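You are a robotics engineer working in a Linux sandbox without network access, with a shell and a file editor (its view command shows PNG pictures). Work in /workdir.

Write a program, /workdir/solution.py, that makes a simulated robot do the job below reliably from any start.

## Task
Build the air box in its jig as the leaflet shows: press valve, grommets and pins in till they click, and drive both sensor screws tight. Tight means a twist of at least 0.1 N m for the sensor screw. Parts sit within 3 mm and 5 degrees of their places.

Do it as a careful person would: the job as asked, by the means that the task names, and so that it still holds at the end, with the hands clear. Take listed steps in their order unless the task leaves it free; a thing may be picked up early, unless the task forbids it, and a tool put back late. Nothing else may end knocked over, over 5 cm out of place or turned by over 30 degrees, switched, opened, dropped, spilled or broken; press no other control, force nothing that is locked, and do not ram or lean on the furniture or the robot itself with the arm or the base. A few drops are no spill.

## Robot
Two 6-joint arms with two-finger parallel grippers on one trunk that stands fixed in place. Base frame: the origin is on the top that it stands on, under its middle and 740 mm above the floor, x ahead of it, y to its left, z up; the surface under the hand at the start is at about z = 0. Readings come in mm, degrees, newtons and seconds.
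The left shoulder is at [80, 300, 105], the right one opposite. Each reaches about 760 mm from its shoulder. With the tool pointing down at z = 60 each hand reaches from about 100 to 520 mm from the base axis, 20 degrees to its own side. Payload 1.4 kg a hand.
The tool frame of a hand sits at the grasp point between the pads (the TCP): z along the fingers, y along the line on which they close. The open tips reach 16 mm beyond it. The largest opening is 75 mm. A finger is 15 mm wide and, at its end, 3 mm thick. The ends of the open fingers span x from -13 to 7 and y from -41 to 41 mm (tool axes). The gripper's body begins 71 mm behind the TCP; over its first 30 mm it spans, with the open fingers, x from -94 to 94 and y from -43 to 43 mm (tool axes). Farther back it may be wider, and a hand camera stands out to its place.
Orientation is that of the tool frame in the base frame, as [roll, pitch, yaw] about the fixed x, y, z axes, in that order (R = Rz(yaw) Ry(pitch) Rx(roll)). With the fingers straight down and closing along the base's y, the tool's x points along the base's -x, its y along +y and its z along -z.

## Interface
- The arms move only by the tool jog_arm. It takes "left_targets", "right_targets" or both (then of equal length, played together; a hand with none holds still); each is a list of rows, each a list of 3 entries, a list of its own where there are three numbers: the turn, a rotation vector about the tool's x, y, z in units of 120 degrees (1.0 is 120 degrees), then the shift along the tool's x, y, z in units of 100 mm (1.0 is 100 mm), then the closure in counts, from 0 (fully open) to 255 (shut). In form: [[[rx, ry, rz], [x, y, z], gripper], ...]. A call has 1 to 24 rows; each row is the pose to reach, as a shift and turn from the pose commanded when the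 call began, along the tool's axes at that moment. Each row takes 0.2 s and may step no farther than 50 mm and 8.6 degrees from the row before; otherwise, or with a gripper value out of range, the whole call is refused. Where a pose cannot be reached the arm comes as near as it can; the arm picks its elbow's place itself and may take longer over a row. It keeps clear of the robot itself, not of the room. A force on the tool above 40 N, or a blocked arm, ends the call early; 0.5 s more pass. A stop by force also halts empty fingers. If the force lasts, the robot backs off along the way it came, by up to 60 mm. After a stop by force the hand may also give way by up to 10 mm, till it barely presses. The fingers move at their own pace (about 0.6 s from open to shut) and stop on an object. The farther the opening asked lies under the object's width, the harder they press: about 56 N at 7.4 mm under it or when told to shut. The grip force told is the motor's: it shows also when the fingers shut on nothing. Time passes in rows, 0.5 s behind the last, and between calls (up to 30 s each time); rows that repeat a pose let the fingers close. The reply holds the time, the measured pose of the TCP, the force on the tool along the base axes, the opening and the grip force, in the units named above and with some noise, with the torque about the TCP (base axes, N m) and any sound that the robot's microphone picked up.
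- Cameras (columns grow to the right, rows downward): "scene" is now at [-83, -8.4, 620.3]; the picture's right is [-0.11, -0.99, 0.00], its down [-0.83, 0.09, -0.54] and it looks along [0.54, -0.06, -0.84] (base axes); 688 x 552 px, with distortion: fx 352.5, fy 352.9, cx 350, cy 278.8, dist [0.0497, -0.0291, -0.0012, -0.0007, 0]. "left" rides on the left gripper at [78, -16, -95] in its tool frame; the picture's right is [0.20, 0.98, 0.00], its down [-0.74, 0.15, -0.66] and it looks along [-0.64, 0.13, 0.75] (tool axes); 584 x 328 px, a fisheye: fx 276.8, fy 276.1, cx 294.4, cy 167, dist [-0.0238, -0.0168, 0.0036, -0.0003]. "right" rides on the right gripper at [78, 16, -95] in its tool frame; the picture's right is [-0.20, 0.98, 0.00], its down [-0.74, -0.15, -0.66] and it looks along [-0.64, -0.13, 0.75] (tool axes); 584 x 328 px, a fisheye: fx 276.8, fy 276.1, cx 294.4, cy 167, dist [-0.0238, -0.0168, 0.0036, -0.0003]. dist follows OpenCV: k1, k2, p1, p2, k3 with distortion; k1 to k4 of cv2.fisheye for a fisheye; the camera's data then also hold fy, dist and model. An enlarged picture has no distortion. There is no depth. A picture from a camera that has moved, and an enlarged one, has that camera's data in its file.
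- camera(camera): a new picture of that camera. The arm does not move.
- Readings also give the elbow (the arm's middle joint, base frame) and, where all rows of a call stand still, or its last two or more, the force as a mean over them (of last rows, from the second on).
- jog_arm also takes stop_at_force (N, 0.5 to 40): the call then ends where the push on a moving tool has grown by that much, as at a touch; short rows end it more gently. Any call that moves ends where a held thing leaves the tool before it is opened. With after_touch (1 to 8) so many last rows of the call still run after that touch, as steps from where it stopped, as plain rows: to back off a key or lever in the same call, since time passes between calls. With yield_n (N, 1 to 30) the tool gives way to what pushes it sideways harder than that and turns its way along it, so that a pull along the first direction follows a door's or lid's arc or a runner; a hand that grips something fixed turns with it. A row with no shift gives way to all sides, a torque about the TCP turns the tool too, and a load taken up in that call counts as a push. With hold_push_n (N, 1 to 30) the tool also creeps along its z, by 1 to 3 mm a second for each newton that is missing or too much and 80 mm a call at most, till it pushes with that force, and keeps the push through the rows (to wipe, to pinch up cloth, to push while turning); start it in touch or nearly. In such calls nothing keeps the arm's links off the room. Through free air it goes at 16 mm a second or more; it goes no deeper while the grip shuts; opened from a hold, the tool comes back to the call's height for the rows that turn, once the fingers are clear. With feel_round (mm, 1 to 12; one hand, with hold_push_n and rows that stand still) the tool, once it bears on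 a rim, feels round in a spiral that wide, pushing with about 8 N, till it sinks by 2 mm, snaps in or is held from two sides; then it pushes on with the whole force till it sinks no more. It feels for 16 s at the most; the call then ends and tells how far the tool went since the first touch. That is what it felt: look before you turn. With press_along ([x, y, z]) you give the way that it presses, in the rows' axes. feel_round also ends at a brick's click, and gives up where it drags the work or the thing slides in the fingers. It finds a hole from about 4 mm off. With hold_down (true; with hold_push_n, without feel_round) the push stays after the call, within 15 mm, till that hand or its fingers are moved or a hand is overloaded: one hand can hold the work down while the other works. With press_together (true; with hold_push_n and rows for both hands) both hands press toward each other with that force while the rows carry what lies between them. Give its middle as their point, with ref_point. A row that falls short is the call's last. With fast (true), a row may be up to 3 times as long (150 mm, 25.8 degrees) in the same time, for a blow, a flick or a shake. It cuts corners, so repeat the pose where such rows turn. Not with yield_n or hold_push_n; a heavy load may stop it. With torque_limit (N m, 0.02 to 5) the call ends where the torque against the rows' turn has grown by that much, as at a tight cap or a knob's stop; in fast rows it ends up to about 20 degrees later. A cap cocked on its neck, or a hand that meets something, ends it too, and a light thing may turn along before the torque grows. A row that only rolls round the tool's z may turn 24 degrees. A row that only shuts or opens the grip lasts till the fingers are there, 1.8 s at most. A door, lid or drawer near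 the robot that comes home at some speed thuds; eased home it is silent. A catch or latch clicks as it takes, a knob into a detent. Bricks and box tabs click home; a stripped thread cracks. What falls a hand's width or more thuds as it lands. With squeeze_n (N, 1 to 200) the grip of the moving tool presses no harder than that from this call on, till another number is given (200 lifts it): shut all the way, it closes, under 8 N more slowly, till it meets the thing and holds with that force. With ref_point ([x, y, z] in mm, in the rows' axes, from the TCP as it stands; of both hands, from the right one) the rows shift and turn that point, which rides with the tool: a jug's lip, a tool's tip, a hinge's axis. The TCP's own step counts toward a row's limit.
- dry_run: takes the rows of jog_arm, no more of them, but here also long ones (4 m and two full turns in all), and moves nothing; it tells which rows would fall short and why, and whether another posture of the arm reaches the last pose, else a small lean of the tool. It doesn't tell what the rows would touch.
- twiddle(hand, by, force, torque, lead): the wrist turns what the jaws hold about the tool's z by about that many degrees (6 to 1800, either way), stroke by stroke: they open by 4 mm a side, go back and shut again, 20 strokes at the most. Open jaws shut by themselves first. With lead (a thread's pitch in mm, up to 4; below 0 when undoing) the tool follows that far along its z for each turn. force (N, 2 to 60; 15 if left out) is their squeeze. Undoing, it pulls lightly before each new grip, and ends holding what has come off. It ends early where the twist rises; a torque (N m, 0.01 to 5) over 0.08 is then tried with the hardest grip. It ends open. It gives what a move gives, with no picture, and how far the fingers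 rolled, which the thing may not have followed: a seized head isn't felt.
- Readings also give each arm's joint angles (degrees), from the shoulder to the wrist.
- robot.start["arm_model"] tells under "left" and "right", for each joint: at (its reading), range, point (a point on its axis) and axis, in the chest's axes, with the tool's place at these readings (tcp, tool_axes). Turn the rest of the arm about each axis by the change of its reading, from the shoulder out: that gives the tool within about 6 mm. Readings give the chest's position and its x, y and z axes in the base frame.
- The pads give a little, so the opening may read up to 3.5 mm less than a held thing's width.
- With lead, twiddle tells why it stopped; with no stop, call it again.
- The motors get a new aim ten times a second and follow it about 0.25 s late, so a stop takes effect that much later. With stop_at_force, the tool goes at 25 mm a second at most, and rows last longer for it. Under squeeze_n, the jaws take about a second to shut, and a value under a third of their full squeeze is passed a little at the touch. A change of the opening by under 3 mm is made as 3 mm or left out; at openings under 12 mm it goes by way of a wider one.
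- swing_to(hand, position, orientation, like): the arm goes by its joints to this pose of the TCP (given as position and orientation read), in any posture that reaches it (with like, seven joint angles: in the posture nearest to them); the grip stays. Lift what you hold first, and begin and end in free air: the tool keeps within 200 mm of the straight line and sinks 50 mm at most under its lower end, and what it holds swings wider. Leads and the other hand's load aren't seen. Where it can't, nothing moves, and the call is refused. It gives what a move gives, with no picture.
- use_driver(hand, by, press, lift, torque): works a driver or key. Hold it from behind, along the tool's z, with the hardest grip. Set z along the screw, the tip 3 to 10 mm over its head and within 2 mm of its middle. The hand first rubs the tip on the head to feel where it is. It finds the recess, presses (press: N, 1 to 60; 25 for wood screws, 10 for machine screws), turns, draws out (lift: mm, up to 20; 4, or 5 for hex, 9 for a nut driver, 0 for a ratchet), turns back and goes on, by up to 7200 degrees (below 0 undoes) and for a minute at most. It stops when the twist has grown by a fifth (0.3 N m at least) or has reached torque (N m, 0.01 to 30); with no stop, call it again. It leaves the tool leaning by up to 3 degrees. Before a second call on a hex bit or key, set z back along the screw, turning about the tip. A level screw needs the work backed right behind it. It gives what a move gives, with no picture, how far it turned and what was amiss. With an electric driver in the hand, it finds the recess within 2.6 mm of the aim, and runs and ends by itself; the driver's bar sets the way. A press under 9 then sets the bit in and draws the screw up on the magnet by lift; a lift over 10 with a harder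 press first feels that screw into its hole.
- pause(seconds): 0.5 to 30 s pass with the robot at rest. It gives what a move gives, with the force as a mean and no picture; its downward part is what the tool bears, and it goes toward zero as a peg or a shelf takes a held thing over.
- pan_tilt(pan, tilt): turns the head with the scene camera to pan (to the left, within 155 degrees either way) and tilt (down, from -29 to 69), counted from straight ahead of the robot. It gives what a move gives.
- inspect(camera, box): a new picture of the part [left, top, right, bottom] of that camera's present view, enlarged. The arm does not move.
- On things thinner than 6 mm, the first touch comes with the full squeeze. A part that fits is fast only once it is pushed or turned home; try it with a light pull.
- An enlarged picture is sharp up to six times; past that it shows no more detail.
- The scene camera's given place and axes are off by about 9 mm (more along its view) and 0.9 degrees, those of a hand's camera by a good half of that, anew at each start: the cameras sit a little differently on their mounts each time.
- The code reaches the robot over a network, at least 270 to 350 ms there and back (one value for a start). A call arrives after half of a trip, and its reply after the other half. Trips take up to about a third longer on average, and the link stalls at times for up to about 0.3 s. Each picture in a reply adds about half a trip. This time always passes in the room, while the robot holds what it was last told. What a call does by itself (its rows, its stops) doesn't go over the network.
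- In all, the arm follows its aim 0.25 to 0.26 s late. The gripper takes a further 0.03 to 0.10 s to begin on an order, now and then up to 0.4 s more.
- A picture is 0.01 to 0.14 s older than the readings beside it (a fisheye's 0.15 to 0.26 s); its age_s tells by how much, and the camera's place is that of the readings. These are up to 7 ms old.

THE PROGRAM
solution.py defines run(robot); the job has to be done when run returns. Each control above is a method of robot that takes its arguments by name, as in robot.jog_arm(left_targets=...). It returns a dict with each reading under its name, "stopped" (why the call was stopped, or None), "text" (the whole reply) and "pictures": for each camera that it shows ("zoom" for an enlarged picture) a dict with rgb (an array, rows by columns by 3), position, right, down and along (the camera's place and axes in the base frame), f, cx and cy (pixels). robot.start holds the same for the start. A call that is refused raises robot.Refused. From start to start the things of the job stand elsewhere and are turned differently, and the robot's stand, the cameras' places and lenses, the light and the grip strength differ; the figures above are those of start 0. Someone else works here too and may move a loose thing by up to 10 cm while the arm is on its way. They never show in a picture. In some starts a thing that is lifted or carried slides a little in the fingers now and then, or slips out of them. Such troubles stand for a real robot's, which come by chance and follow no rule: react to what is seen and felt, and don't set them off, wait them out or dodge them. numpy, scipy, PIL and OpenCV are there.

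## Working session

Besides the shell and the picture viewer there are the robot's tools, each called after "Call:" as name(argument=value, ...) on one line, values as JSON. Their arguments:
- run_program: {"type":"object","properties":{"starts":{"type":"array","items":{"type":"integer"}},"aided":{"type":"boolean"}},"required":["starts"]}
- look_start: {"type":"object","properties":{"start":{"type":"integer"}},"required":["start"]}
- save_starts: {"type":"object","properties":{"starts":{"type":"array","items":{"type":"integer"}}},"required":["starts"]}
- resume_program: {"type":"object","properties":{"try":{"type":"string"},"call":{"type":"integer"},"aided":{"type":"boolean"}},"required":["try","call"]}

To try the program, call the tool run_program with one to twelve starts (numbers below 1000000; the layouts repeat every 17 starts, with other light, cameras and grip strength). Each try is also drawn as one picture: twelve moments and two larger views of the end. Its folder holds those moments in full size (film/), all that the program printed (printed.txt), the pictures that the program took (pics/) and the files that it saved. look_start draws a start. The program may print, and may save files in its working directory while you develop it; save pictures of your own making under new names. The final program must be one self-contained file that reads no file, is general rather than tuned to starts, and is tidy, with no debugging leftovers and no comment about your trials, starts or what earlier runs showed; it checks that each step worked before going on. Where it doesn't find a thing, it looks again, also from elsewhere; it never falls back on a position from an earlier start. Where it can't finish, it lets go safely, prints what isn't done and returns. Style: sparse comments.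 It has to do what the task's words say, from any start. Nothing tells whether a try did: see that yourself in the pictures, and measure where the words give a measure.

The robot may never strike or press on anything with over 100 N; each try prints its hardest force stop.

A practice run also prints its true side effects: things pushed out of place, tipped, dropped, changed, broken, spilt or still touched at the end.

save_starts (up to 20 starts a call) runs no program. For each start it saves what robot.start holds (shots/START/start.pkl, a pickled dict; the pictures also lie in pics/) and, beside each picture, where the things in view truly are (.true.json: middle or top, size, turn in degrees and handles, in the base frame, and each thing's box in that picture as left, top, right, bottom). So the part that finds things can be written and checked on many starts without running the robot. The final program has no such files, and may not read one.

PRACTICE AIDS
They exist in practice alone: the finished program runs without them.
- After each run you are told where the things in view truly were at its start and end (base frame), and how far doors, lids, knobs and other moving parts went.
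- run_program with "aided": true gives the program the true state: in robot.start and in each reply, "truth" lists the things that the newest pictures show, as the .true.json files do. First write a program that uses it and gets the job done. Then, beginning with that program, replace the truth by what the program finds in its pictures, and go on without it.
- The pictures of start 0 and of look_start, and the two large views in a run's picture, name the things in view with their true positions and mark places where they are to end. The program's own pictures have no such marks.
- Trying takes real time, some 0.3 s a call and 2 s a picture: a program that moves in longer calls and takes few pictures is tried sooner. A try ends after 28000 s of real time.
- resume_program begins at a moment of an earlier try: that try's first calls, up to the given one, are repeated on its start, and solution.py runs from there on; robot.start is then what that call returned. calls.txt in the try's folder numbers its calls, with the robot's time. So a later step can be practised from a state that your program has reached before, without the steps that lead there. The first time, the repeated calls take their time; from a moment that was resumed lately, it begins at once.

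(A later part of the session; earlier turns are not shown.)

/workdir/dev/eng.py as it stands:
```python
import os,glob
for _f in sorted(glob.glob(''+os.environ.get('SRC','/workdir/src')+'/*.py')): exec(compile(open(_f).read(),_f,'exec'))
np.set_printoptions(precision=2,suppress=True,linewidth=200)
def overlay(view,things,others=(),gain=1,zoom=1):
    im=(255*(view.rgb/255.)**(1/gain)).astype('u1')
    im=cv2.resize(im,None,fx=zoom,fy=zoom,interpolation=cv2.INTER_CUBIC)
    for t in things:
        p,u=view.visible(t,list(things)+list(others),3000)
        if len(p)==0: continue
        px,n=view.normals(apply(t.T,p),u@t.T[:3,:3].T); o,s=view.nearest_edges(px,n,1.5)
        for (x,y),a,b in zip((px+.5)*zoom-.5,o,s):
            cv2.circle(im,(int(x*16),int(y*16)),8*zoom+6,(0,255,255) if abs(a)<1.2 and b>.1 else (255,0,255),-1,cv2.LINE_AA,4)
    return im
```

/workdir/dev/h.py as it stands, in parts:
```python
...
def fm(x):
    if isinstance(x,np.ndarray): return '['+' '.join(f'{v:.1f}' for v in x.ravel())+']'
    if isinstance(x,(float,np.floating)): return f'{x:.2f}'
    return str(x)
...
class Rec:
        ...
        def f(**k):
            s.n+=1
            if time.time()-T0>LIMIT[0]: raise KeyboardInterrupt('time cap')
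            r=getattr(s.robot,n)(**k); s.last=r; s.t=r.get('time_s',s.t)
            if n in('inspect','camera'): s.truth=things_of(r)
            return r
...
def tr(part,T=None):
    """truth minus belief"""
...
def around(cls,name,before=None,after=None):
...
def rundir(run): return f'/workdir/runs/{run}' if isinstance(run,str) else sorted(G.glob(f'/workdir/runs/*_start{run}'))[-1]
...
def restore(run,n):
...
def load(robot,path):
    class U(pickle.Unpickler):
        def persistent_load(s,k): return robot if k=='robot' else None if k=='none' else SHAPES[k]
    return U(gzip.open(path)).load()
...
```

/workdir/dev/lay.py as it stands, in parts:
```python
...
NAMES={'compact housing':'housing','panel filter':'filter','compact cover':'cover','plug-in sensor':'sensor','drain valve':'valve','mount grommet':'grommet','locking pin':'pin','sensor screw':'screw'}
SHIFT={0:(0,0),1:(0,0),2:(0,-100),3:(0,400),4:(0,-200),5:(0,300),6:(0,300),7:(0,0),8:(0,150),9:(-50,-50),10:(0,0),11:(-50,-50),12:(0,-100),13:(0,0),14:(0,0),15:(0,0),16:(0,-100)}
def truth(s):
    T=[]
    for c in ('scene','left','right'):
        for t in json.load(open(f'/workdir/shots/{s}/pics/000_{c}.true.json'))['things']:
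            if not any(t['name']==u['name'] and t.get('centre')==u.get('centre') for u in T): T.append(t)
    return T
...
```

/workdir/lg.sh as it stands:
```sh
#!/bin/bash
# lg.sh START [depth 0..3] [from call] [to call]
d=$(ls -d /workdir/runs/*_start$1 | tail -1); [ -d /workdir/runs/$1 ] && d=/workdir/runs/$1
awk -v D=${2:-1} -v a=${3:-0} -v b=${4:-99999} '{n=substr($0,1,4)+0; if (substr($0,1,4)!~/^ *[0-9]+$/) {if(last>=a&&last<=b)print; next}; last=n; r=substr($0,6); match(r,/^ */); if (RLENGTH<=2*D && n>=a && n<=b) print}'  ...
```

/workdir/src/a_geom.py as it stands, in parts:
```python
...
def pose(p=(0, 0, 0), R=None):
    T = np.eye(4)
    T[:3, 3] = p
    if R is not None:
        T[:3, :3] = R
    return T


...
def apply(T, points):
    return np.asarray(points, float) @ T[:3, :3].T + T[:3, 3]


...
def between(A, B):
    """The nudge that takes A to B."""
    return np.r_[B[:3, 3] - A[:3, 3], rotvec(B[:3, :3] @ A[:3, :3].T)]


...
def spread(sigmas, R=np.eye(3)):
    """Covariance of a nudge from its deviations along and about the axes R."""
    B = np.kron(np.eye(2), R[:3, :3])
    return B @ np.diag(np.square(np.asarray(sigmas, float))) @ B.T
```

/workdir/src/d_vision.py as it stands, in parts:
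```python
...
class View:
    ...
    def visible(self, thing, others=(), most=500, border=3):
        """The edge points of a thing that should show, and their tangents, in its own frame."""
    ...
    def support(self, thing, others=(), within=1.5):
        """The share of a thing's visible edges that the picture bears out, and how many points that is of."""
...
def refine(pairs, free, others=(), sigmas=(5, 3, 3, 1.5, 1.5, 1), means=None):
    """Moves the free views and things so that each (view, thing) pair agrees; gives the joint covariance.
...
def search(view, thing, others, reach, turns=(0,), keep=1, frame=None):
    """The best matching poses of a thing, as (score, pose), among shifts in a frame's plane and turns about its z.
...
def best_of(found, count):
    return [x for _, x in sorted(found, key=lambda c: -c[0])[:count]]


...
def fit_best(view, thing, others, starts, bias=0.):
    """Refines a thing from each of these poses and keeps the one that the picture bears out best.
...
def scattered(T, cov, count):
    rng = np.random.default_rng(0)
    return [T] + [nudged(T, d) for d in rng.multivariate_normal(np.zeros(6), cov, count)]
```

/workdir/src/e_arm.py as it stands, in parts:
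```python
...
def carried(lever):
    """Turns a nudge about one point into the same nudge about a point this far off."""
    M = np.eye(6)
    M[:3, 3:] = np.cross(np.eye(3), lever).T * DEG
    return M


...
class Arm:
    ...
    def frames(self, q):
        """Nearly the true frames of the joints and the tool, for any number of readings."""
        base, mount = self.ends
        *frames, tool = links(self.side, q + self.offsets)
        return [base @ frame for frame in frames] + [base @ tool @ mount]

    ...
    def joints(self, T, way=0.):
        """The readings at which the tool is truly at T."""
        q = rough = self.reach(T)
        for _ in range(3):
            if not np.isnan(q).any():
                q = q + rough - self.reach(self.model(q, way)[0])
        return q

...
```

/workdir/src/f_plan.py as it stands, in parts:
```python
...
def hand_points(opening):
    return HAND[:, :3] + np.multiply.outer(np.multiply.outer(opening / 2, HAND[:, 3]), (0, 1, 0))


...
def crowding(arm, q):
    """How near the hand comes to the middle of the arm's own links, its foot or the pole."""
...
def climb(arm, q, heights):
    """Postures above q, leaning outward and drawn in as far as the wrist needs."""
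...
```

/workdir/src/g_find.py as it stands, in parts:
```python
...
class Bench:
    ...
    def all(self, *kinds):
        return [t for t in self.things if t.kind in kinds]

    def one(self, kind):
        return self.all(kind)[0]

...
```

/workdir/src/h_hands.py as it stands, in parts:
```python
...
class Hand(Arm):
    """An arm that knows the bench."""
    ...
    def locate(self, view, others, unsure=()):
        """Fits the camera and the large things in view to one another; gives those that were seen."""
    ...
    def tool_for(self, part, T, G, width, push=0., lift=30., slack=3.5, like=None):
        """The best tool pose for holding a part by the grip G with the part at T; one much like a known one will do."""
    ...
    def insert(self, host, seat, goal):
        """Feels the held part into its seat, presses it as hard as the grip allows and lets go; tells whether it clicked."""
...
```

```bash
cd /workdir/dev && cat > q6.py <<'E'
import sys
from h import *
ims=[]
for a in sys.argv[1:]:
    s,n=map(int,a.split(':'))
    h,v=restore(s,n); part=h.held; others=h.around()
    between_pads, part.T = h.T @ pose(PAD, rx(-90)), h.T @ h.taken
    before, lever = part.T, carried(part.T[:3, 3] - apply(h.T, PAD))
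    part.cov = lever @ spread((1.5, .7, 1.5, 1.5, 3, 1.5), h.T) @ lever.T
    print(a,'taken sup',v.support(part,others),tr(part))
    starts = [before] + best_of(search(v, part, others, 3, (-3, 0, 3), 2, between_pads), 2)
    sup=fit_best(v, part, others, starts, .005)
    print('  near',round(sup,2),fm(between(inv(h.T)@before,inv(h.T)@part.T)),tr(part))
    ims.append(overlay(v,[part],others,1.2))
    part.T=before
    res=[]
    for T in scattered(before,part.cov*2,20):
        part.T=T; refine([(v,part)],[part],others,(8,5,5,3,3,2,1.5,1),[before]); res.append((v.support(part,others)[0],part.T))
    sup,part.T=max(res,key=lambda r:r[0])
    print('  multi',round(sup,2),fm(between(inv(h.T)@before,inv(h.T)@part.T)),tr(part))
cv2.imwrite('/workdir/pics/m.png',np.vstack([np.hstack(ims[i:i+2]) for i in range(0,len(ims),2)])[...,::-1])
E
python q6.py 138:154 139:156 140:139 148:165
```

```text
138:154 taken sup (0.4468584656715393, 497) TRUE-est [-0.8 -1.1 -0.3] tilt 1/1 dyaw 0
  near 0.7 [0.2 0.8 0.8 -0.8 -0.1 0.3] TRUE-est [-0.5 -1.3 0.5] tilt 1/1 dyaw 0
  multi 0.74 [0.2 0.7 0.8 -1.0 -0.0 0.1] TRUE-est [-0.6 -1.4 0.5] tilt 1/1 dyaw -0
139:156 taken sup (0.2819136679172516, 435) TRUE-est [-0.4 2.4 -0.3] tilt 1/0 dyaw 0
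  near 0.6 [1.4 0.6 1.4 -0.7 0.1 0.2] TRUE-est [-0.6 1.5 1.4] tilt 1/1 dyaw 0
  multi 0.63 [1.2 0.6 1.3 -0.7 0.1 0.1] TRUE-est [-0.7 1.6 1.3] tilt 1/1 dyaw 0
140:139 taken sup (0.2706587612628937, 430) TRUE-est [-0.4 -4.0 -0.1] tilt 1/0 dyaw 1
  near 0.63 [1.7 -0.1 1.8 -0.1 0.1 -0.2] TRUE-est [-0.6 -2.9 2.1] tilt 1/0 dyaw 1
  multi 0.64 [1.4 0.2 1.2 -0.3 0.5 0.2] TRUE-est [-0.4 -3.2 1.4] tilt 1/1 dyaw 1
148:165 taken sup (0.37867408990859985, 482) TRUE-est [0.2 -0.1 -3.3] tilt 2/1 dyaw 0
  near 0.61 [2.0 0.5 2.7 -0.7 -0.2 0.0] TRUE-est [0.4 0.4 0.1] tilt 2/1 dyaw 0
  multi 0.71 [1.9 0.7 2.0 -1.0 0.1 0.0] TRUE-est [0.5 0.5 -0.5] tilt 2/2 dyaw -0
```

View /workdir/pics/m.png

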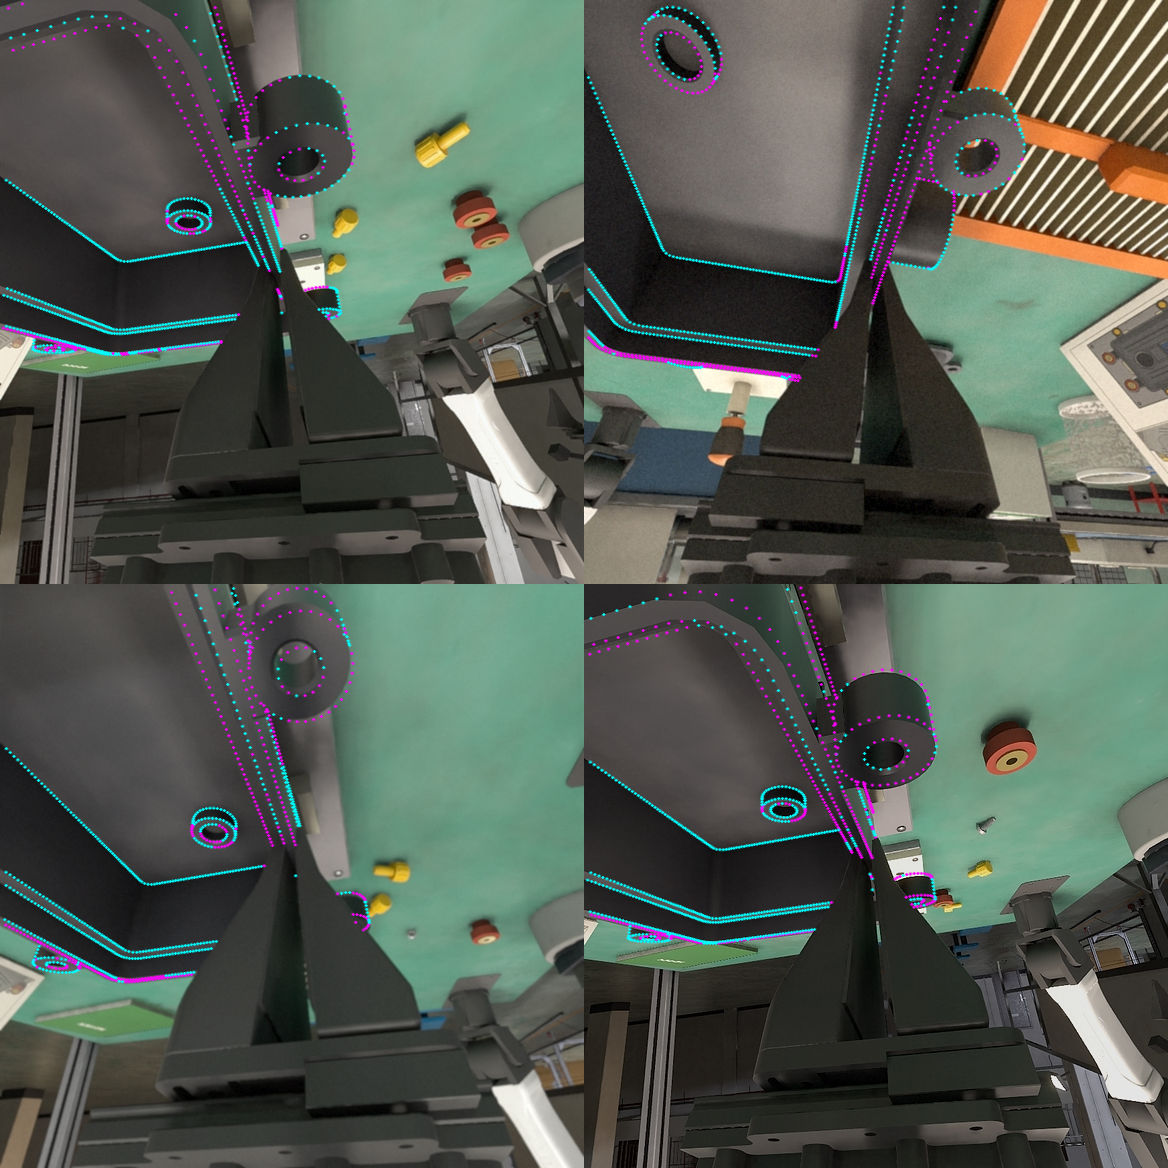

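```bash
cd /workdir/dev && cat > q7.py <<'E'
from h import *
def show(h,q):
    F=h.frames(q); pts=[f[:3,3] for f in F]
    def seg(a,b):
        t=np.clip(-(a[:2]@(b-a)[:2])/max(norm((b-a)[:2])**2,1e-6),0,1); p=a+t*(b-a); return f'{norm(p[:2]):.0f}@z{p[2]:.0f}'
    hp=apply(F[-1],hand_points(30.)); 
    print('  q',fm(q),'upper',seg(pts[1],pts[2]),'fore',seg(pts[2],pts[3]),'wrist',seg(pts[3],pts[4]),'hand',f'{norm(hp[:,:2],axis=1).min():.0f}@z{hp[norm(hp[:,:2],axis=1).argmin(),2]:.0f}','crowd',crowding(h,q[None]))
for s,n,hn,kind,k,at in ((143,436,1,'pin',24,(123,145,8)),(143,436,1,'pin',44,(123,145,8)),(137,227,0,'screw',27,(208,-161,4)),(137,227,0,'screw',43,(208,-161,4))):
    h,v=restore(s,n); job=h.job
    cp=load(None,sorted(G.glob(rundir(s)+'/cp/*.pkl'),key=lambda f:int(os.path.basename(f)[:-4]))[-1])[0]
    hand=cp.hands[hn]; hand.bench=h.bench
    part=min(h.bench.all(kind),key=lambda t:norm(t.middle-at))
    tool=hand.tool_for(part,part.T,GRIPS[kind].poses[k],GRIPS[kind].widths[k])
    print(s,kind,k); q=hand.joints(tool); show(hand,q); show(hand,climb(hand,q,[30])[1]); show(hand,climb(hand,q,[120])[1])
E
python q7.py; cd ..; grep -n "would meet" -r runs/*/printed.txt | cut -c1-150 | head -20
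```

```text
143 pin 24
  q [100.3 49.0 71.2 67.0 -33.6 -78.1] upper 86@z276 fore 0@z250 wrist 146@z129 hand 102@z55 crowd [113.51]
  q [100.2 47.0 67.7 72.4 -33.6 -78.2] upper 92@z283 fore 0@z264 wrist 146@z159 hand 102@z85 crowd [113.51]
  q [100.1 39.8 59.0 82.2 -33.7 -78.2] upper 115@z306 fore 0@z315 wrist 135@z251 hand 97@z184 crowd [109.93]
143 pin 44
  q [94.3 43.7 71.3 69.1 -43.6 95.4] upper 105@z294 fore 31@z273 wrist 145@z169 hand 106@z78 crowd [106.46]
  q [94.2 42.5 66.5 75.0 -43.6 95.3] upper 109@z298 fore 31@z287 wrist 145@z199 hand 106@z108 crowd [106.46]
  q [94.1 34.3 59.7 82.0 -43.6 95.2] upper 138@z322 fore 31@z343 wrist 119@z362 hand 96@z282 crowd [105.88]
137 screw 27
  q [-90.6 44.6 79.9 50.2 36.1 97.0] upper 111@z292 fore 58@z255 wrist 153@z200 hand 124@z37 crowd [115.26]
  q [-90.5 42.3 76.8 55.6 36.1 97.0] upper 117@z299 fore 58@z270 wrist 152@z230 hand 124@z67 crowd [115.25]
  q [-90.4 39.5 60.8 74.2 36.0 97.2] upper 126@z308 fore 59@z313 wrist 152@z320 hand 124@z157 crowd [114.13]
137 screw 43
  q [-81.9 41.9 72.5 53.9 35.5 -72.3] upper 137@z301 fore 103@z283 wrist 187@z252 hand 121@z64 crowd [113.36]
  q [-81.8 40.8 67.5 59.9 35.5 -72.3] upper 140@z304 fore 103@z296 wrist 187@z282 hand 121@z94 crowd [113.37]
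  q [-81.7 44.1 41.1 82.9 35.5 -72.1] upper 133@z294 fore 103@z321 wrist 187@z372 hand 121@z184 crowd [113.33]
runs/034_start137/printed.txt:1:Setback: the arm would meet the robot
runs/034_start143/printed.txt:2:Setback: the arm would meet the robot
runs/034_start143/printed.txt:3:Setback: the arm would meet the robot
```

```bash
cd /workdir && ./lg.sh 141 2 0 345 | grep -v -e END -e felt -e way_in | cut -c1-160 | tail -48; grep -h -i -e slid -e slip -e someone runs/034*/*.txt | grep -v "^ *[0-9]" | head
```

```text
 137   calibrate right
 152   sweep right 11 ['grommet']
 159   pick left valve k 34 at [375.9 191.2 21.1] tilt 0
 164     see valve  [-0.0 -0.4 -0.1 0.0 -0.1 -0.0] sup 0.84 TRUE-est [-0.9 0.1 0.1] tilt 0/0
 169     shut 19.80
 171     grip [0.2 -0.1 0.4 0.5 0.4 -0.0] sup 0.80 w 19.80 TRUE-est [-1.0 0.7 1.1] tilt 0/1
 171   set_down [192.0 500.0 7.2] tilt 0
 175     grip [0.1 0.1 -0.1 -0.2 0.4 0.0] sup 0.81 w 19.80 TRUE-est [-2.2 0.5 -0.0] tilt 1/0
 181     see valve  [0.5 0.2 -0.1 0.1 -0.1 0.0] sup 0.81 TRUE-est [-0.5 -0.2 -0.0] tilt 0/0
 181   pick left pin k 78 at [284.7 237.2 20.0] tilt 90
 185     see pin  [0.1 -0.2 -0.1 0.1 -0.0 1.5] sup 0.88 TRUE-est [-0.8 -0.0 0.0] tilt 90/90
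 188     shut 28.20
 190     grip [0.0 0.2 -0.0 0.2 -0.0 0.1] sup 0.92 w 28.20 TRUE-est [-1.2 0.9 0.8] tilt 90/90
 190   set_down [149.1 525.1 8.0] tilt 90
 194     grip [-0.1 0.1 -0.1 0.3 -0.0 -0.4] sup 0.78 w 28.20 TRUE-est [-0.7 -0.8 -0.9] tilt 90/90
 199     see pin  [6.8 -4.4 -0.0 0.2 -0.2 -1.0] sup 0.93 TRUE-est [-1.8 -0.7 0.0] tilt 90/90
 199   pick left screw k 19 at [372.7 142.3 16.4] tilt 78
 204     see screw  [0.2 -0.2 -0.1 0.0 -0.2 -2.3] sup 0.69 TRUE-est [-0.9 -0.2 -0.3] tilt 77/77
 208     shut 9.60
 211     grip [0.0 -0.0 0.1 0.1 0.0 -0.9] sup 0.72 w 9.60 TRUE-est [-1.0 0.9 0.6] tilt 78/78
 211   set_down [208.6 543.4 5.5] tilt 78
 216     grip [-0.1 -0.1 0.0 -0.1 -0.9 0.5] sup 0.81 w 9.60 TRUE-est [-1.5 -0.3 -0.8] tilt 78/77
 222     see screw  [1.3 0.4 -0.2 0.4 0.3 -3.1] sup 0.80 TRUE-est [-1.1 -0.2 -0.2] tilt 78/78
 222   pick left grommet k 50 at [333.7 164.9 24.5] tilt 66
 227     see grommet  [-0.1 -0.1 -0.2 0.1 -0.1 -0.5] sup 0.86 TRUE-est [-0.6 0.2 0.6] tilt 66/66
 231     shut 28.20
 233     grip [-0.4 0.2 -0.3 -0.1 0.5 -0.3] sup 0.92 w 28.20 TRUE-est [-0.4 0.6 0.6] tilt 66/65
 233   set_down [176.0 -20.2 14.5] tilt 90
 236     grip [0.0 0.0 -0.0 0.1 0.6 0.2] sup 0.86 w 28.20 TRUE-est [-0.9 1.4 0.2] tilt 90/89
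 241     see grommet  [-0.8 1.2 -0.3 -0.7 0.0 1.5] sup 0.86 TRUE-est [-1.2 -0.2 -0.2] tilt 90/91
 241   pick left housing k 7 at [480.9 544.5 34.6] tilt 0
 245     see housing  [0.3 -1.0 -0.7 0.3 -0.2 -0.1] sup 0.67 TRUE-est [-1.1 0.7 1.2] tilt 0/0 dyaw 0
 250     shut 11.50
 252   pick -> the housing is not where it was w 18.60
 252 !! Setback: the housing is not where it was
 252    at persist fit fetch pick
 252   recover
 285   survey  MISSING grommet
 285   sweep left 381 ['grommet']
 310   sweep right 20 ['grommet']
 326   pick left housing k 15 at [477.8 543.8 34.7] tilt 0
 330     see housing  [-0.2 0.1 -0.3 -0.1 0.1 0.1] sup 0.77 TRUE-est [-0.6 0.1 0.6] tilt 0/0 dyaw 0
 336     shut 3.50
 338     grip [1.7 -0.1 0.9 -0.0 0.3 0.2] sup 0.82 w 3.50 TRUE-est [-2.3 2.2 0.6] tilt 1/1 dyaw 1
 338   insert housing tilt 0
 342     grip [-0.0 0.2 0.5 0.0 -0.1 -0.1] sup 0.78 w 3.50 TRUE-est [-1.0 1.5 0.6] tilt 1/1 dyaw -0
 344     grip [-0.0 0.0 -0.0 -0.1 0.0 -0.0] sup 0.77 w 3.50 TRUE-est [-1.3 0.2 -0.1] tilt 2/1 dyaw -0
 344   feel_way 1 ray [-0.1 0.6 -0.8] lean 0
```

```bash
cd /workdir && ./lg.sh 141 2 0 158 | grep -v -e END -e felt -e way_in -e " grip" | cut -c1-160 | head -30; ./lg.sh 141 0 | grep "END grommet";  ./lg.sh 142 2 | grep -e survey -e found -e "END grommet"; cd dev; python -c "
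from lay import *
print(SHIFT[5],SHIFT[6])
sys.path.insert(0,'/workdir'); import tr
for s in (5,6):
  for t in tr.truth(s):
    if 'grommet' in t['name']: print(s,t['centre'],t['tilt'])"
```

```text
   0 STEP 0 find the parts robot 0s real 0s cpu 1s mem 111
   0   recover
  55   survey  MISSING grommet
  55   calibrate left
  74     see screw  [-0.3 -0.2 -0.1 0.0 -0.2 0.5] sup 0.77 TRUE-est [-0.7 -0.3 -0.4] tilt 77/78
  78     see screw  [-0.1 -0.2 0.1 0.1 0.2 -0.8] sup 0.84 TRUE-est [-0.2 -0.1 -0.6] tilt 78/77
  78 STEP 1 fit the housing robot 153s real 308s cpu 65s mem 301
  78   sweep left 378 ['grommet']
  82   pick left grommet k 34 at [341.4 253.9 23.2] tilt 0
  85     see grommet the grommet is not where it was [0.0 0.0 0.0 0.0 0.0 0.0] sup 0.03 TRUE-est [-8.4 -88.9 1.8] tilt 66/0
  85   pick -> the grommet is not where it was w 41.00
  85 !! Setback: the grommet is not where it was
  85    at persist fit make_room fetch pick see_part
  85   recover
 117   survey  MISSING grommet
 117   sweep left 364 ['grommet']
 137   calibrate right
 152   sweep right 11 ['grommet']
 950 END grommet [-161.0 -219.0 14.0] -179.00 90 [0.0, 28.0]
 950 END grommet [-255.0 408.0 11.0] 133.00 0 [0.0, 23.0]
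 950 END grommet [-124.0 20.0 11.0] 60.00 0 [0.0, 23.0]
  70   survey  MISSING grommet
 422   survey  MISSING grommet
 462   survey  MISSING grommet
 486 END grommet [49.0 496.0 11.0] -136.00 0 [0.0, 23.0]
 486 END grommet [-61.0 173.0 11.0] -168.00 0 [0.0, 23.0]
 486 END grommet [-235.0 286.0 11.0] 79.00 0 [0.0, 23.0]
(0, 300) (0, 300)Traceback (most recent call last):
  File "<string>", line 6, in <module>
    for t in tr.truth(s):
             ~~~~~~~~^^^
  File "/workdir/tr.py", line 5, in truth
    for t in json.load(open(f'shots/{s}/pics/000_{c}.true.json'))['things']:
                       ~~~~^^^^^^^^^^^^^^^^^^^^^^^^^^^^^^^^^^^^^
FileNotFoundError: [Errno 2] No such file or directory: 'shots/5/pics/000_scene.true.json'
```

```bash
cd /workdir/dev && sed -n '/^class Bench/,/^class Head/p' ../src/g_find.py | grep -n -A14 "def jostle\|def colour_share\|def all\|def loose\|def missing" | head -90; cat > q8.py <<'E'
import sys
from h import *
ims=[]
def lm(self, view, others, unsure=()):
    return [t for t in self.bench.all(*PLATES, *LARGE)+[t for t in self.bench.fitted if t.kind=='sensor'] if t is not self.held and t not in unsure and len(view.visible(t, others)[0]) > 30]
Hand.landmarks=lm
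for a in sys.argv[1:]:
    s,n=map(int,a.split(':'))
    h,v=restore(s,n); h.calibrated=True; others=h.around(); cover=h.bench.one('cover'); sensor=h.bench.one('sensor')
    sensor.cov=spread((.7,.7,.3,.15,.15,2))
    def rel():
        t=[t for t in R_[0].truth if NAMES.get(t['name'])=='cover'][0]; p=h.held
        out=[fm(np.array(t['centre'])-cover.middle),round(v.support(cover,others)[0],2),round(v.support(sensor,others)[0],2)]
        if p: out.append(tr(p,h.T@h.grip))
        return out
    show=[cover,sensor]
    print(a,*rel()); ims.append(overlay(v,show,others,1))
    r=h.locate(v,others); others=h.around()
    print('    ',*rel(),[t.kind for t in r]); ims.append(overlay(v,show,others,1))
cv2.imwrite('/workdir/pics/m.png',cv2.resize(np.vstack([np.hstack(ims[i:i+4]) for i in range(0,len(ims),4)]),None,fx=.8,fy=.8,interpolation=cv2.INTER_AREA)[...,::-1])
E
python q8.py 137:269 141:557 141:590 142:361 137:285 142:427
```

```text
11:    def all(self, *kinds):
12-        return [t for t in self.things if t.kind in kinds]
13-
14-    def one(self, kind):
15-        return self.all(kind)[0]
16-
17:    def loose(self, *kinds):
18-        return [t for t in self.all(*kinds) if t not in self.fitted]
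19-
20:    def missing(self, kind):
21-        return max(0, COUNTS.get(kind, 1) - len(self.all(kind)))
22-
23-    def ground(self, *without, extra=()):
24-        return Ground([t for t in [*self.things, *extra] if t not in without], self.unknown)
25-
26:    def jostle(self):
27-        """The box has some play in the jig."""
28-        for part in set(self.fitted) & set(self.all(*LARGE)):
29-            part.cov = part.cov + spread((.7, .7, .1, .05, .05, .3))
30-
31-    def on_table(self, points):
32-        row, column = np.clip((points[..., :2] - CORNER) // 4, 0, np.array(self.table.shape) - 1).astype(int).T
33-        return self.table[row, column]
34-
35-    def survey(self):
36-        """Checks the loose things from the head and looks for those that are missing."""
37-        wide = self.head.picture()
38-        grey = grey_point(wide)
39-        mat = from_above(wide, coloured(wide, 'mat', grey) & (tints(wide)[..., 2] > grey[2] - .7))
40-        self.find_table(mat)
--
222:    def colour_share(view, thing, grey, others):
223-        points = apply(thing.T, .75 * view.visible(thing, others)[0] + .25 * thing.shape.middle)
224-        u, v = np.clip(view.project(points).round().astype(int), 0, view.size - 1).T
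225-        return marked(view, thing.kind, grey, [t for t in others if t is not thing])[v, u].sum() / max(len(u), 20)
137:269 [-1.0 0.1 0.5] 0.7 0.49 TRUE-est [-0.8 0.8 -0.5] tilt 2/0
     [-1.2 0.3 0.6] 0.81 0.88 TRUE-est [-1.6 0.6 -0.5] tilt 2/0 ['jig', 'cover', 'housing', 'sensor']
141:557 [-1.2 0.1 0.6] 0.21 0.23 TRUE-est [-0.7 1.8 1.1] tilt 4/0
     [-1.1 0.1 0.7] 0.8 0.83 TRUE-est [-1.6 0.4 1.3] tilt 4/0 ['cover', 'sensor']
141:590 [-1.3 0.8 0.6] 0.38 0.42 TRUE-est [-0.1 1.4 -0.4] tilt 2/1
     [-1.5 1.1 0.6] 0.63 0.84 TRUE-est [-0.6 0.8 -0.6] tilt 2/1 ['jig', 'cover', 'housing', 'sensor']
142:361 [-1.5 0.9 0.5] 0.84 0.25
     [-1.6 0.8 0.6] 0.83 0.57 ['jig', 'filter', 'cover', 'sensor']
137:285 [-1.4 0.4 0.5] 0.79 0.66
     [-1.3 0.4 0.5] 0.81 0.77 ['cover', 'filter', 'housing', 'sensor']
142:427 [-3.4 -1.9 0.5] 0.7 0.5
     [-3.5 -1.9 0.6] 0.77 0.76 ['filter', 'housing', 'cover', 'sensor']
```

View /workdir/pics/m.png

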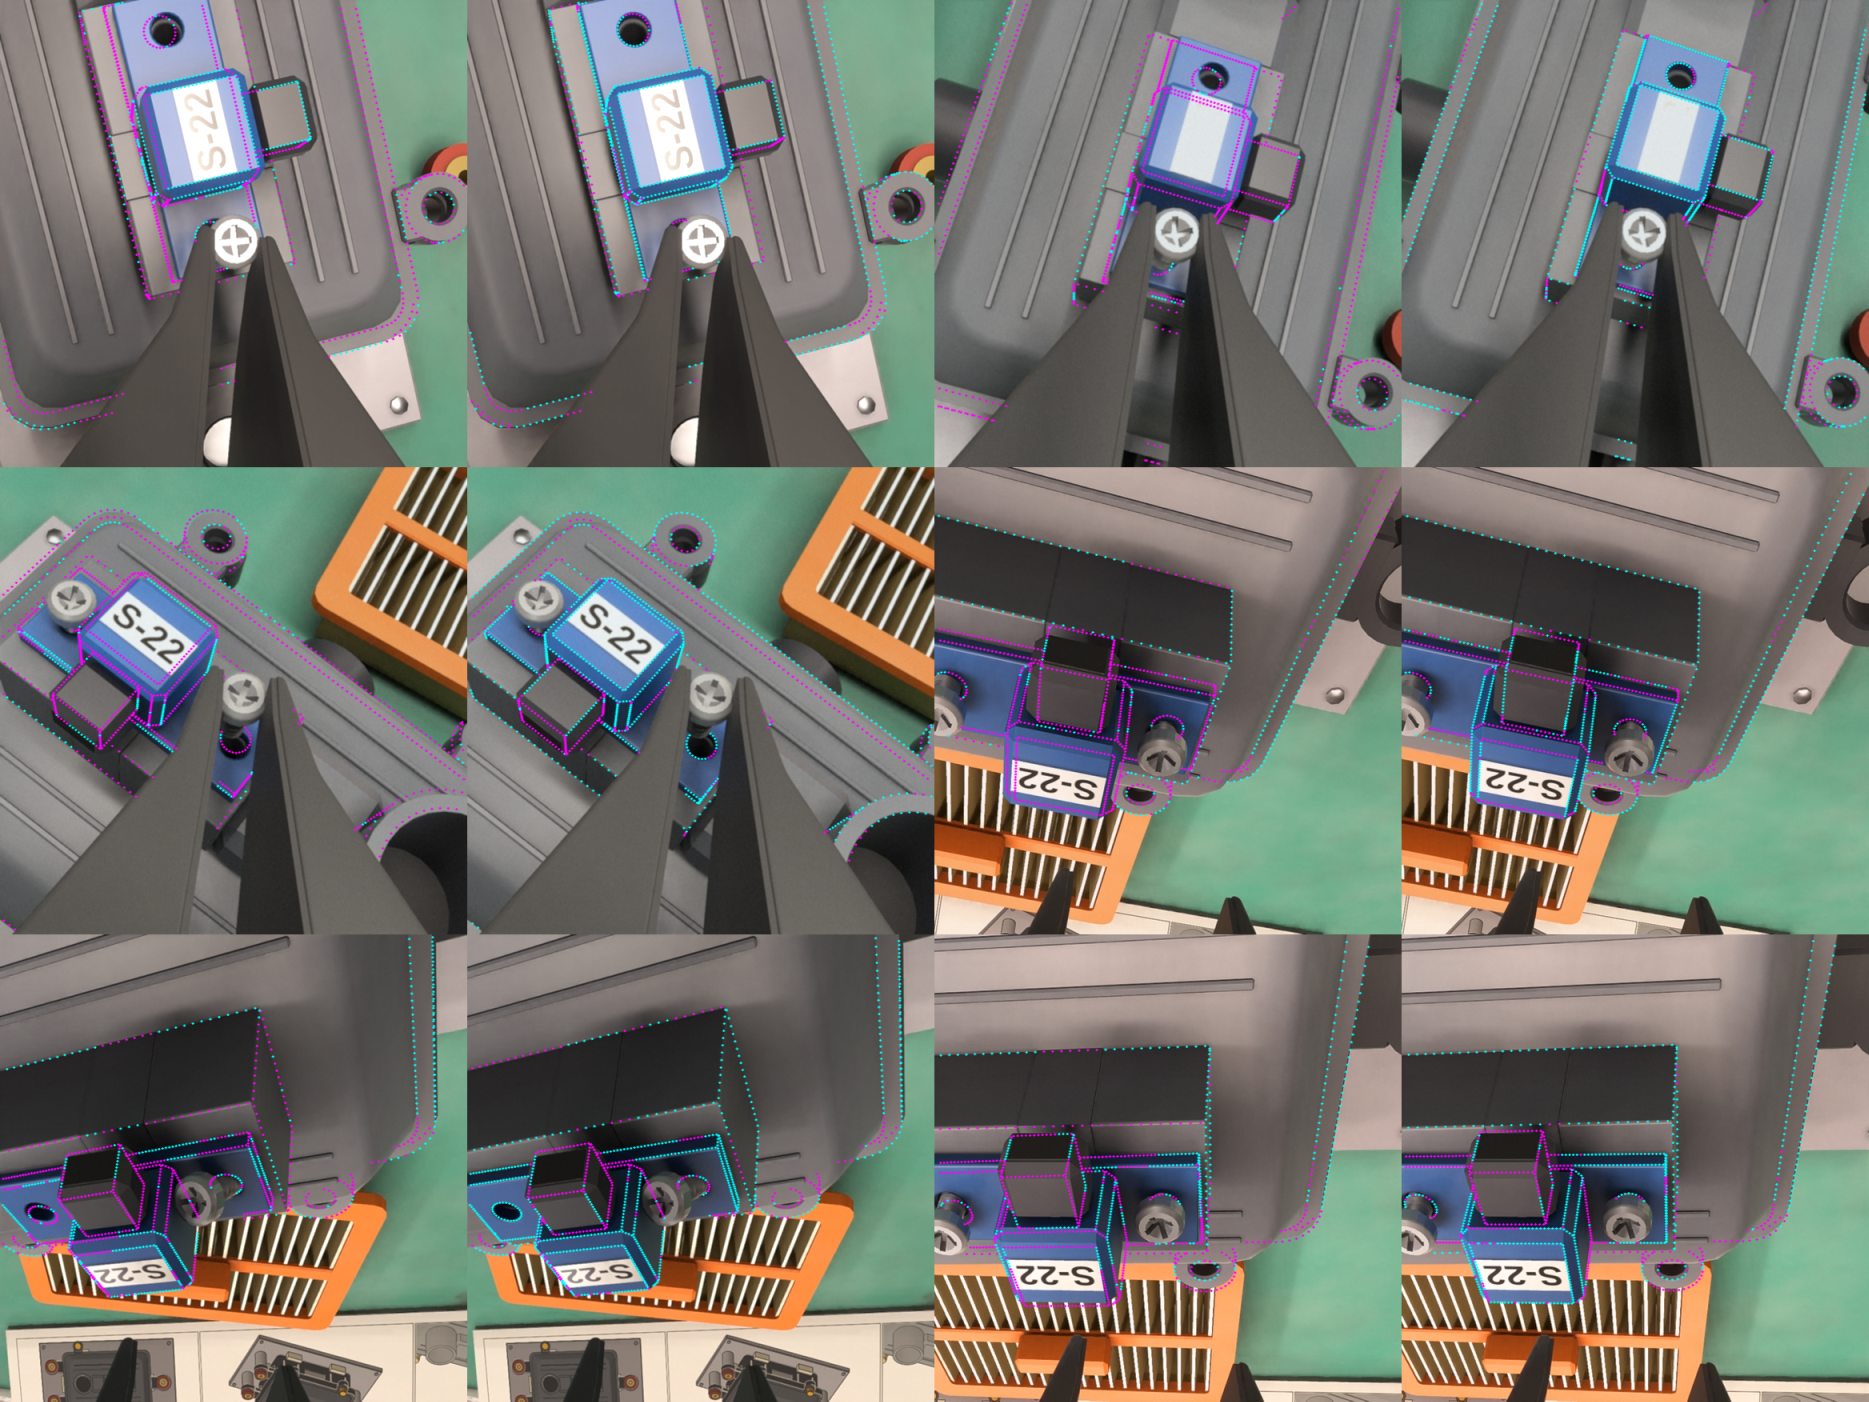

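```bash
cd /workdir && for s in 137 141 142; do ./lg.sh $s 2 | awk '/insert sensor/{p=1} /STEP 13/{p=0} p' | grep -v " grip" | cut -c1-140; done; ./lg.sh 140 2 | awk '/insert screw/{p=1} p' | grep -v -e " grip" -e END -e felt| cut -c1-130 | head -60
```

```text
 196   insert sensor tilt 0
 202   feel_way 1 ray [1.0 0.2 -0.3] lean 37
 208     tap [0.8 -0.7 21.2] [-0.1 -0.4 0.1]  TRUE-est [-1.3 -0.3 0.6] tilt 0/0 dyaw 1
 209     stir [-2.3 -0.3 7.3] [0.8 0.8 -0.7]  TRUE-est [-1.6 0.5 -0.5] tilt 1/1 dyaw 0
 210     stir [-1.4 0.0 -0.6] [0.0 -0.5 0.2]  TRUE-est [-2.0 -0.0 0.5] tilt 0/1 dyaw 0
 210    felt [-1.1 0.1 -0.2] P 0.99 err [0.8 0.0 -0.2]
 212     press 14 True [-3.5 -0.3 -3.2] [0.2 0.4 -0.3]  TRUE-est [-0.2 0.3 3.0] tilt 0/0 dyaw -0
 212    felt [-3.2 -0.2 -2.8] P 0.79 err [1.4 0.1 0.2]
 218     tap [-0.3 0.1 23.5] [-0.8 -0.2 1.0]  TRUE-est [-1.4 -0.2 0.4] tilt 1/1 dyaw 1
 219     stir [-0.3 -0.4 11.1] [0.3 0.2 -0.3]  TRUE-est [-1.5 0.6 -0.3] tilt 0/0 dyaw -0
 220     stir [0.9 0.4 -0.1] [0.4 0.0 0.4]  TRUE-est [-1.6 -0.0 0.0] tilt 0/0 dyaw 0
 220    felt [-0.6 0.3 0.3] P 1.00 err [1.2 0.0 0.3]
 222     press 14 True [-1.6 0.1 -3.3] [0.4 0.7 0.2]  TRUE-est [0.6 0.2 3.2] tilt 0/1 dyaw 0
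 222    felt [-3.2 -0.0 -2.9] P 0.93 err [1.6 0.1 0.7]
 222   feel_way -> True False
 227     gauge sensor True [-0.3 -1.0 -0.1 0.2 -0.2 1.1] sup 0.71 TRUE-est [-2.0 1.0 0.1] tilt 0/0 dyaw -0
 518   insert sensor tilt 0
 524   feel_way 1 ray [0.7 0.1 -0.7] lean 8
 526     tap [0.4 -0.5 17.4] [0.3 1.1 0.0]  TRUE-est [-1.8 0.1 -0.6] tilt 1/1 dyaw -0
 527     stir [0.6 -1.7 6.4] [-0.5 0.3 -0.2]  TRUE-est [-1.6 -0.0 -0.6] tilt 0/1 dyaw -0
 528     stir [-0.1 -1.0 0.1] [0.3 -0.4 -0.1]  TRUE-est [-1.6 0.6 -0.2] tilt 1/1 dyaw -0
 528    felt [-0.3 -1.1 1.0] P 0.99 err [0.2 0.4 -0.2]
 530     press 14 True [-0.2 -0.7 -1.6] [0.2 0.3 -0.2]  TRUE-est [-1.8 0.3 1.4] tilt 0/0 dyaw -0
 530    felt [-0.4 -0.8 -0.8] P 1.00 err [0.2 0.5 0.2]
 530   feel_way -> True False
 535     gauge sensor True [0.0 -0.8 0.2 0.3 -0.3 0.3] sup 0.74 TRUE-est [-2.2 0.3 -0.0] tilt 0/0 dyaw -0
 242   insert sensor tilt 0
 248   feel_way 1 ray [0.7 0.1 -0.7] lean 5
 252     tap [0.4 -0.0 18.3] [0.1 0.8 -0.5]  TRUE-est [-0.9 0.1 -0.8] tilt 0/1 dyaw -0
 253     stir [1.1 0.6 5.9] [0.6 0.5 0.1]  TRUE-est [-0.5 -0.2 -1.4] tilt 1/1 dyaw 0
 254     stir [0.2 1.2 -0.0] [-0.2 -0.1 -0.1]  TRUE-est [-1.3 -0.2 -0.4] tilt 1/0 dyaw 1
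 254    felt [-0.1 1.2 0.8] P 0.99 err [-0.1 -0.5 0.3]
 256     press 14 True [0.1 1.3 -0.5] [0.0 0.0 -0.0]  TRUE-est [-1.2 -0.2 0.1] tilt 0/0 dyaw 0
 256    felt [-0.1 1.4 0.3] P 1.00 err [-0.0 -0.7 0.4]
 256   feel_way -> True False
 261     gauge sensor True [0.4 0.6 0.2 0.1 -0.1 0.7] sup 0.77 TRUE-est [-0.8 0.4 -0.4] tilt 0/0 dyaw -0
 481   insert screw tilt 0
 489   feel_way 1 ray [0.5 -0.9 0.0] lean 55
 495     tap [0.7 -0.7 7.1] [-0.3 -0.6 -0.2]  TRUE-est [-0.1 -0.2 0.3] tilt 1/1
 496     stir [-0.8 -1.1 -2.7] [0.4 0.4 -0.2]  TRUE-est [1.2 0.2 2.1] tilt 0/1
 496   feel_way -> True False
 507     gauge screw True [-1.9 -1.2 1.9 -0.2 -6.6 0.0] sup 0.86 TRUE-est [1.7 -0.4 -2.6] tilt 0/7
 507   push_down right screw 9.33 1.89
 513     stir [-0.9 -0.3 -4.2] [0.1 -0.4 0.8]  
 515     press 9.33 True [-0.9 -1.0 -2.0] [0.0 -0.1 -0.0]  
 521     gauge screw True [-3.8 -0.9 3.3 2.2 -7.6 -0.2] sup 0.66 TRUE-est [2.2 1.1 -3.8] tilt 0/8
 521   pick right screw k 36 at [333.8 -248.1 148.8] tilt 8
 525     see screw  [3.1 -0.0 0.0 0.0 0.0 0.1] sup 0.79 TRUE-est [-0.9 1.1 -3.8] tilt 0/8
 525     way_in lean 9 aside 2.76 spare 10.00
 531     shut 9.50
 534   insert screw tilt 0
 541   feel_way 1 ray [0.0 0.3 -1.0] lean 20
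 546     tap [-2.3 -3.1 4.5] [-1.9 2.3 2.8]  TRUE-est [1.6 0.8 -2.9] tilt 2/3
 552     tap [-0.8 -2.2 4.1] [-1.3 1.8 1.4]  TRUE-est [1.7 0.8 -3.1] tilt 0/2
 553     stir [-1.4 -2.3 2.7] [0.8 -0.8 -0.2]  TRUE-est [1.7 1.2 -1.8] tilt 0/1
 556     tap [-0.7 -1.0 4.5] [-0.4 -0.0 -0.6]  TRUE-est [1.1 0.9 -2.1] tilt 0/0
 557     stir [-1.3 -1.0 3.2] [0.9 -0.5 0.7]  TRUE-est [1.7 1.2 -1.7] tilt 0/1
 561     tap [-0.8 -1.0 3.5] [0.1 -0.3 -2.4]  TRUE-est [1.6 1.4 -2.4] tilt 0/0
 562     stir [-0.6 -1.8 2.9] [-0.3 -0.8 0.9]  TRUE-est [1.5 1.1 -1.8] tilt 0/1
 567     tap [-1.7 -1.6 5.7] [-0.6 0.4 -0.9]  TRUE-est [1.7 0.6 -2.1] tilt 0/1
 568     stir [-1.5 -1.3 4.9] [0.1 -0.6 1.3]  TRUE-est [1.6 0.4 -1.3] tilt 0/0
 574     tap [-1.7 -2.5 5.8] [-0.7 1.5 1.3]  TRUE-est [1.4 1.4 -2.0] tilt 0/2
 575     stir [-1.3 -3.5 5.2] [-0.3 -1.4 0.3]  TRUE-est [1.5 1.4 -1.4] tilt 0/1
 578     tap [-1.5 -2.0 6.0] [-0.1 0.3 -0.9]  TRUE-est [1.3 0.9 -1.8] tilt 0/0
 579     stir [-1.3 -3.6 5.5] [-0.4 -0.8 1.2]  TRUE-est [1.3 2.5 -1.3] tilt 0/1
 581     tap [-1.5 -1.8 5.9] [-0.5 1.1 -0.3]  TRUE-est [1.3 0.6 -1.6] tilt 0/1
 582     stir [-1.2 -3.0 5.5] [-0.7 -0.9 1.3]  TRUE-est [1.2 1.7 -1.2] tilt 0/1
 582   feel_way -> False False
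 588   feel_way 1.40 ray [0.0 0.3 -1.0] lean 20
 594     tap [-3.9 -3.0 2.3] [-1.2 2.4 1.2]  TRUE-est [1.4 1.9 -1.9] tilt 1/3
 600     tap [-1.9 -3.4 5.3] [-1.9 3.5 6.4]  TRUE-est [1.6 1.5 -1.4] tilt 1/4
 601     stir [-1.4 -2.8 3.2] [0.7 -1.0 0.2]  TRUE-est [1.8 1.3 -0.4] tilt 0/1
 602     stir [-1.0 -4.3 3.0] [-1.3 -1.2 0.3]  TRUE-est [1.4 2.4 -0.1] tilt 0/2
 604     tap [-1.8 -2.6 5.2] [-1.1 1.2 0.5]  TRUE-est [2.0 0.6 -1.0] tilt 0/2
 605     stir [-1.3 -3.0 4.2] [0.4 -1.1 0.0]  TRUE-est [1.8 1.3 -0.1] tilt 0/1
 608     tap [-1.3 -2.6 5.6] [-1.2 1.0 1.1]  TRUE-est [1.7 1.6 -0.5] tilt 0/2
 609     stir [-0.8 -2.4 4.6] [0.5 -1.2 -0.0]  TRUE-est [1.6 1.6 0.4] tilt 0/1
 611     tap [-1.2 -2.7 5.9] [-1.2 0.9 -0.5]  TRUE-est [1.6 1.5 -0.3] tilt 0/2
 612     stir [-0.8 -2.8 5.0] [0.5 -0.8 0.7]  TRUE-est [1.5 1.9 0.6] tilt 0/1
 617     tap [-1.1 -2.4 5.9] [-1.2 0.8 0.7]  TRUE-est [1.5 2.2 0.0] tilt 0/2
 618     stir [-0.8 -2.2 5.2] [0.6 -1.0 0.2]  TRUE-est [1.5 1.2 0.7] tilt 0/1
 624     tap [-0.9 -1.0 5.7] [-0.7 -0.9 -3.4]  TRUE-est [1.6 1.6 0.5] tilt 0/1
 625     stir [-0.7 0.0 4.8] [1.0 -0.9 0.2]  TRUE-est [1.5 0.9 1.4] tilt 0/1
 630     tap [0.9 -1.5 9.7] [-1.4 0.5 2.8]  TRUE-est [1.5 1.7 0.7] tilt 2/2
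 631     stir [0.8 -1.6 8.5] [-0.4 -0.5 -0.1]  TRUE-est [1.7 1.0 1.9] tilt 1/1
 631   feel_way -> False False
 637   feel_way 1.80 ray [0.0 0.3 -1.0] lean 19
 640     tap [1.5 -2.9 6.9] [-1.1 -0.6 -1.6]  TRUE-est [1.1 1.0 0.7] tilt 1/1
 643     tap [0.4 -1.0 3.0] [-0.8 0.0 -0.7]  TRUE-est [1.4 1.5 0.0] tilt 2/1
 644     stir [1.1 -0.3 1.8] [0.8 -0.9 0.1]  TRUE-est [1.9 1.0 1.2] tilt 2/1
 647     tap [-0.4 -0.0 3.2] [-0.6 0.7 -0.1]  TRUE-est [1.5 1.8 -0.3] tilt 3/1
 648     stir [-0.3 0.6 1.8] [0.7 -0.9 0.2]  TRUE-est [1.6 1.4 1.1] tilt 2/1
 648   feel_way -> True False
 654     gauge screw True [-3.6 1.9 3.1 -16.3 -11.5 0.6] sup 0.86 TRUE-est [1.7 2.0 -3.9] tilt 20/20
 654   pick right screw k 36 at [334.3 -245.0 148.9] tilt 20
 658     see screw  [2.2 1.0 0.0 0.5 0.0 -9.5] sup 0.80 TRUE-est [-0.3 1.1 -3.9] tilt 20/19
```

```bash
cd /workdir/dev && cp -r ../src ../src_bak11 && cat > e1.py <<'E'
from ed import *
H='/workdir/src/h_hands.py'; J='/workdir/src/i_job.py'; F='/workdir/src/f_plan.py'; C='/workdir/src/c_models.py'; D='/workdir/src/d_vision.py'
E
cat ed.py; cat lay.py | head -30; grep -n "def raised\|def shifted\|def nudged\|def between\|def spread\|def rot\b\|def rot(" -A4 ../src/a_geom.py | head -60
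```

```text
def sub(f,a,b):
    f='/workdir/src/'+f.replace('.py','')+'.py' if '/' not in f else f
    s=open(f).read(); assert s.count(a)==1,(f,s.count(a),a); open(f,'w').write(s.replace(a,b))
def cut(f,a,b,new):
    """replace from a up to (not including) b"""
    f='/workdir/src/'+f.replace('.py','')+'.py' if '/' not in f else f
    s=open(f).read(); i=s.index(a); j=s.index(b,i+1) if b else len(s); open(f,'w').write(s[:i]+new+s[j:])
import sys; sys.path[:0]=['/workdir/dev','/workdir']
from eng import *
import json,pickle
NAMES={'compact housing':'housing','panel filter':'filter','compact cover':'cover','plug-in sensor':'sensor','drain valve':'valve','mount grommet':'grommet','locking pin':'pin','sensor screw':'screw'}
SHIFT={0:(0,0),1:(0,0),2:(0,-100),3:(0,400),4:(0,-200),5:(0,300),6:(0,300),7:(0,0),8:(0,150),9:(-50,-50),10:(0,0),11:(-50,-50),12:(0,-100),13:(0,0),14:(0,0),15:(0,0),16:(0,-100)}
def truth(s):
    T=[]
    for c in ('scene','left','right'):
        for t in json.load(open(f'/workdir/shots/{s}/pics/000_{c}.true.json'))['things']:
            if not any(t['name']==u['name'] and t.get('centre')==u.get('centre') for u in T): T.append(t)
    return T
def from_truth(t):
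    k=NAMES.get(t['name'])
    if not k: return None
    sh=SHAPES[k]
    R=rz(t['yaw'])@ry(t['tilt'])
    if k in ('pin','screw') or (k in HEADS and 20<t['tilt']<160): R=rz(t['yaw'])@ry(-t['tilt'])
    if k=='driver': R=rz(t['yaw'])@ry(-t['tilt'])@ry(90)
    if k=='sensor' and t['tilt']>5: R=rz(t['yaw'])@rx(t['tilt'])
    return Thing(sh,pose(np.array(t['centre'])-R@sh.middle,R),k)
def plates(s):
    dx,dy=SHIFT[s%17]
    return [Thing(SHAPES[k],pose((x+dx,y+dy,0),rz(-90)),k) for k,x,y in (('jig',335,-100),('rack',295,205),('stand',295,-390))]+[Thing(SHAPES['pole'],pose(),'pole')]
22:def rot(vector):
23-    return cv2.Rodrigues(np.asarray(vector, float) * DEG)[0]
24-
25-
26-def rotvec(R):
--
69:def shifted(T, v):
70-    return pose(T[:3, 3] + v, T[:3, :3])
71-
72-
73:def raised(T, height):
74-    return shifted(T, height * UP)
75-
76-
77:def nudged(T, d):
78-    """T shifted by d[:3] and turned about its own origin by d[3:], in the outer axes."""
79-    return pose(T[:3, 3] + d[:3], rot(d[3:]) @ T[:3, :3])
80-
81-
82:def between(A, B):
83-    """The nudge that takes A to B."""
84-    return np.r_[B[:3, 3] - A[:3, 3], rotvec(B[:3, :3] @ A[:3, :3].T)]
85-
86-
--
99:def spread(sigmas, R=np.eye(3)):
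100-    """Covariance of a nudge from its deviations along and about the axes R."""
101-    B = np.kron(np.eye(2), R[:3, :3])
102-    return B @ np.diag(np.square(np.asarray(sigmas, float))) @ B.T
103-
```

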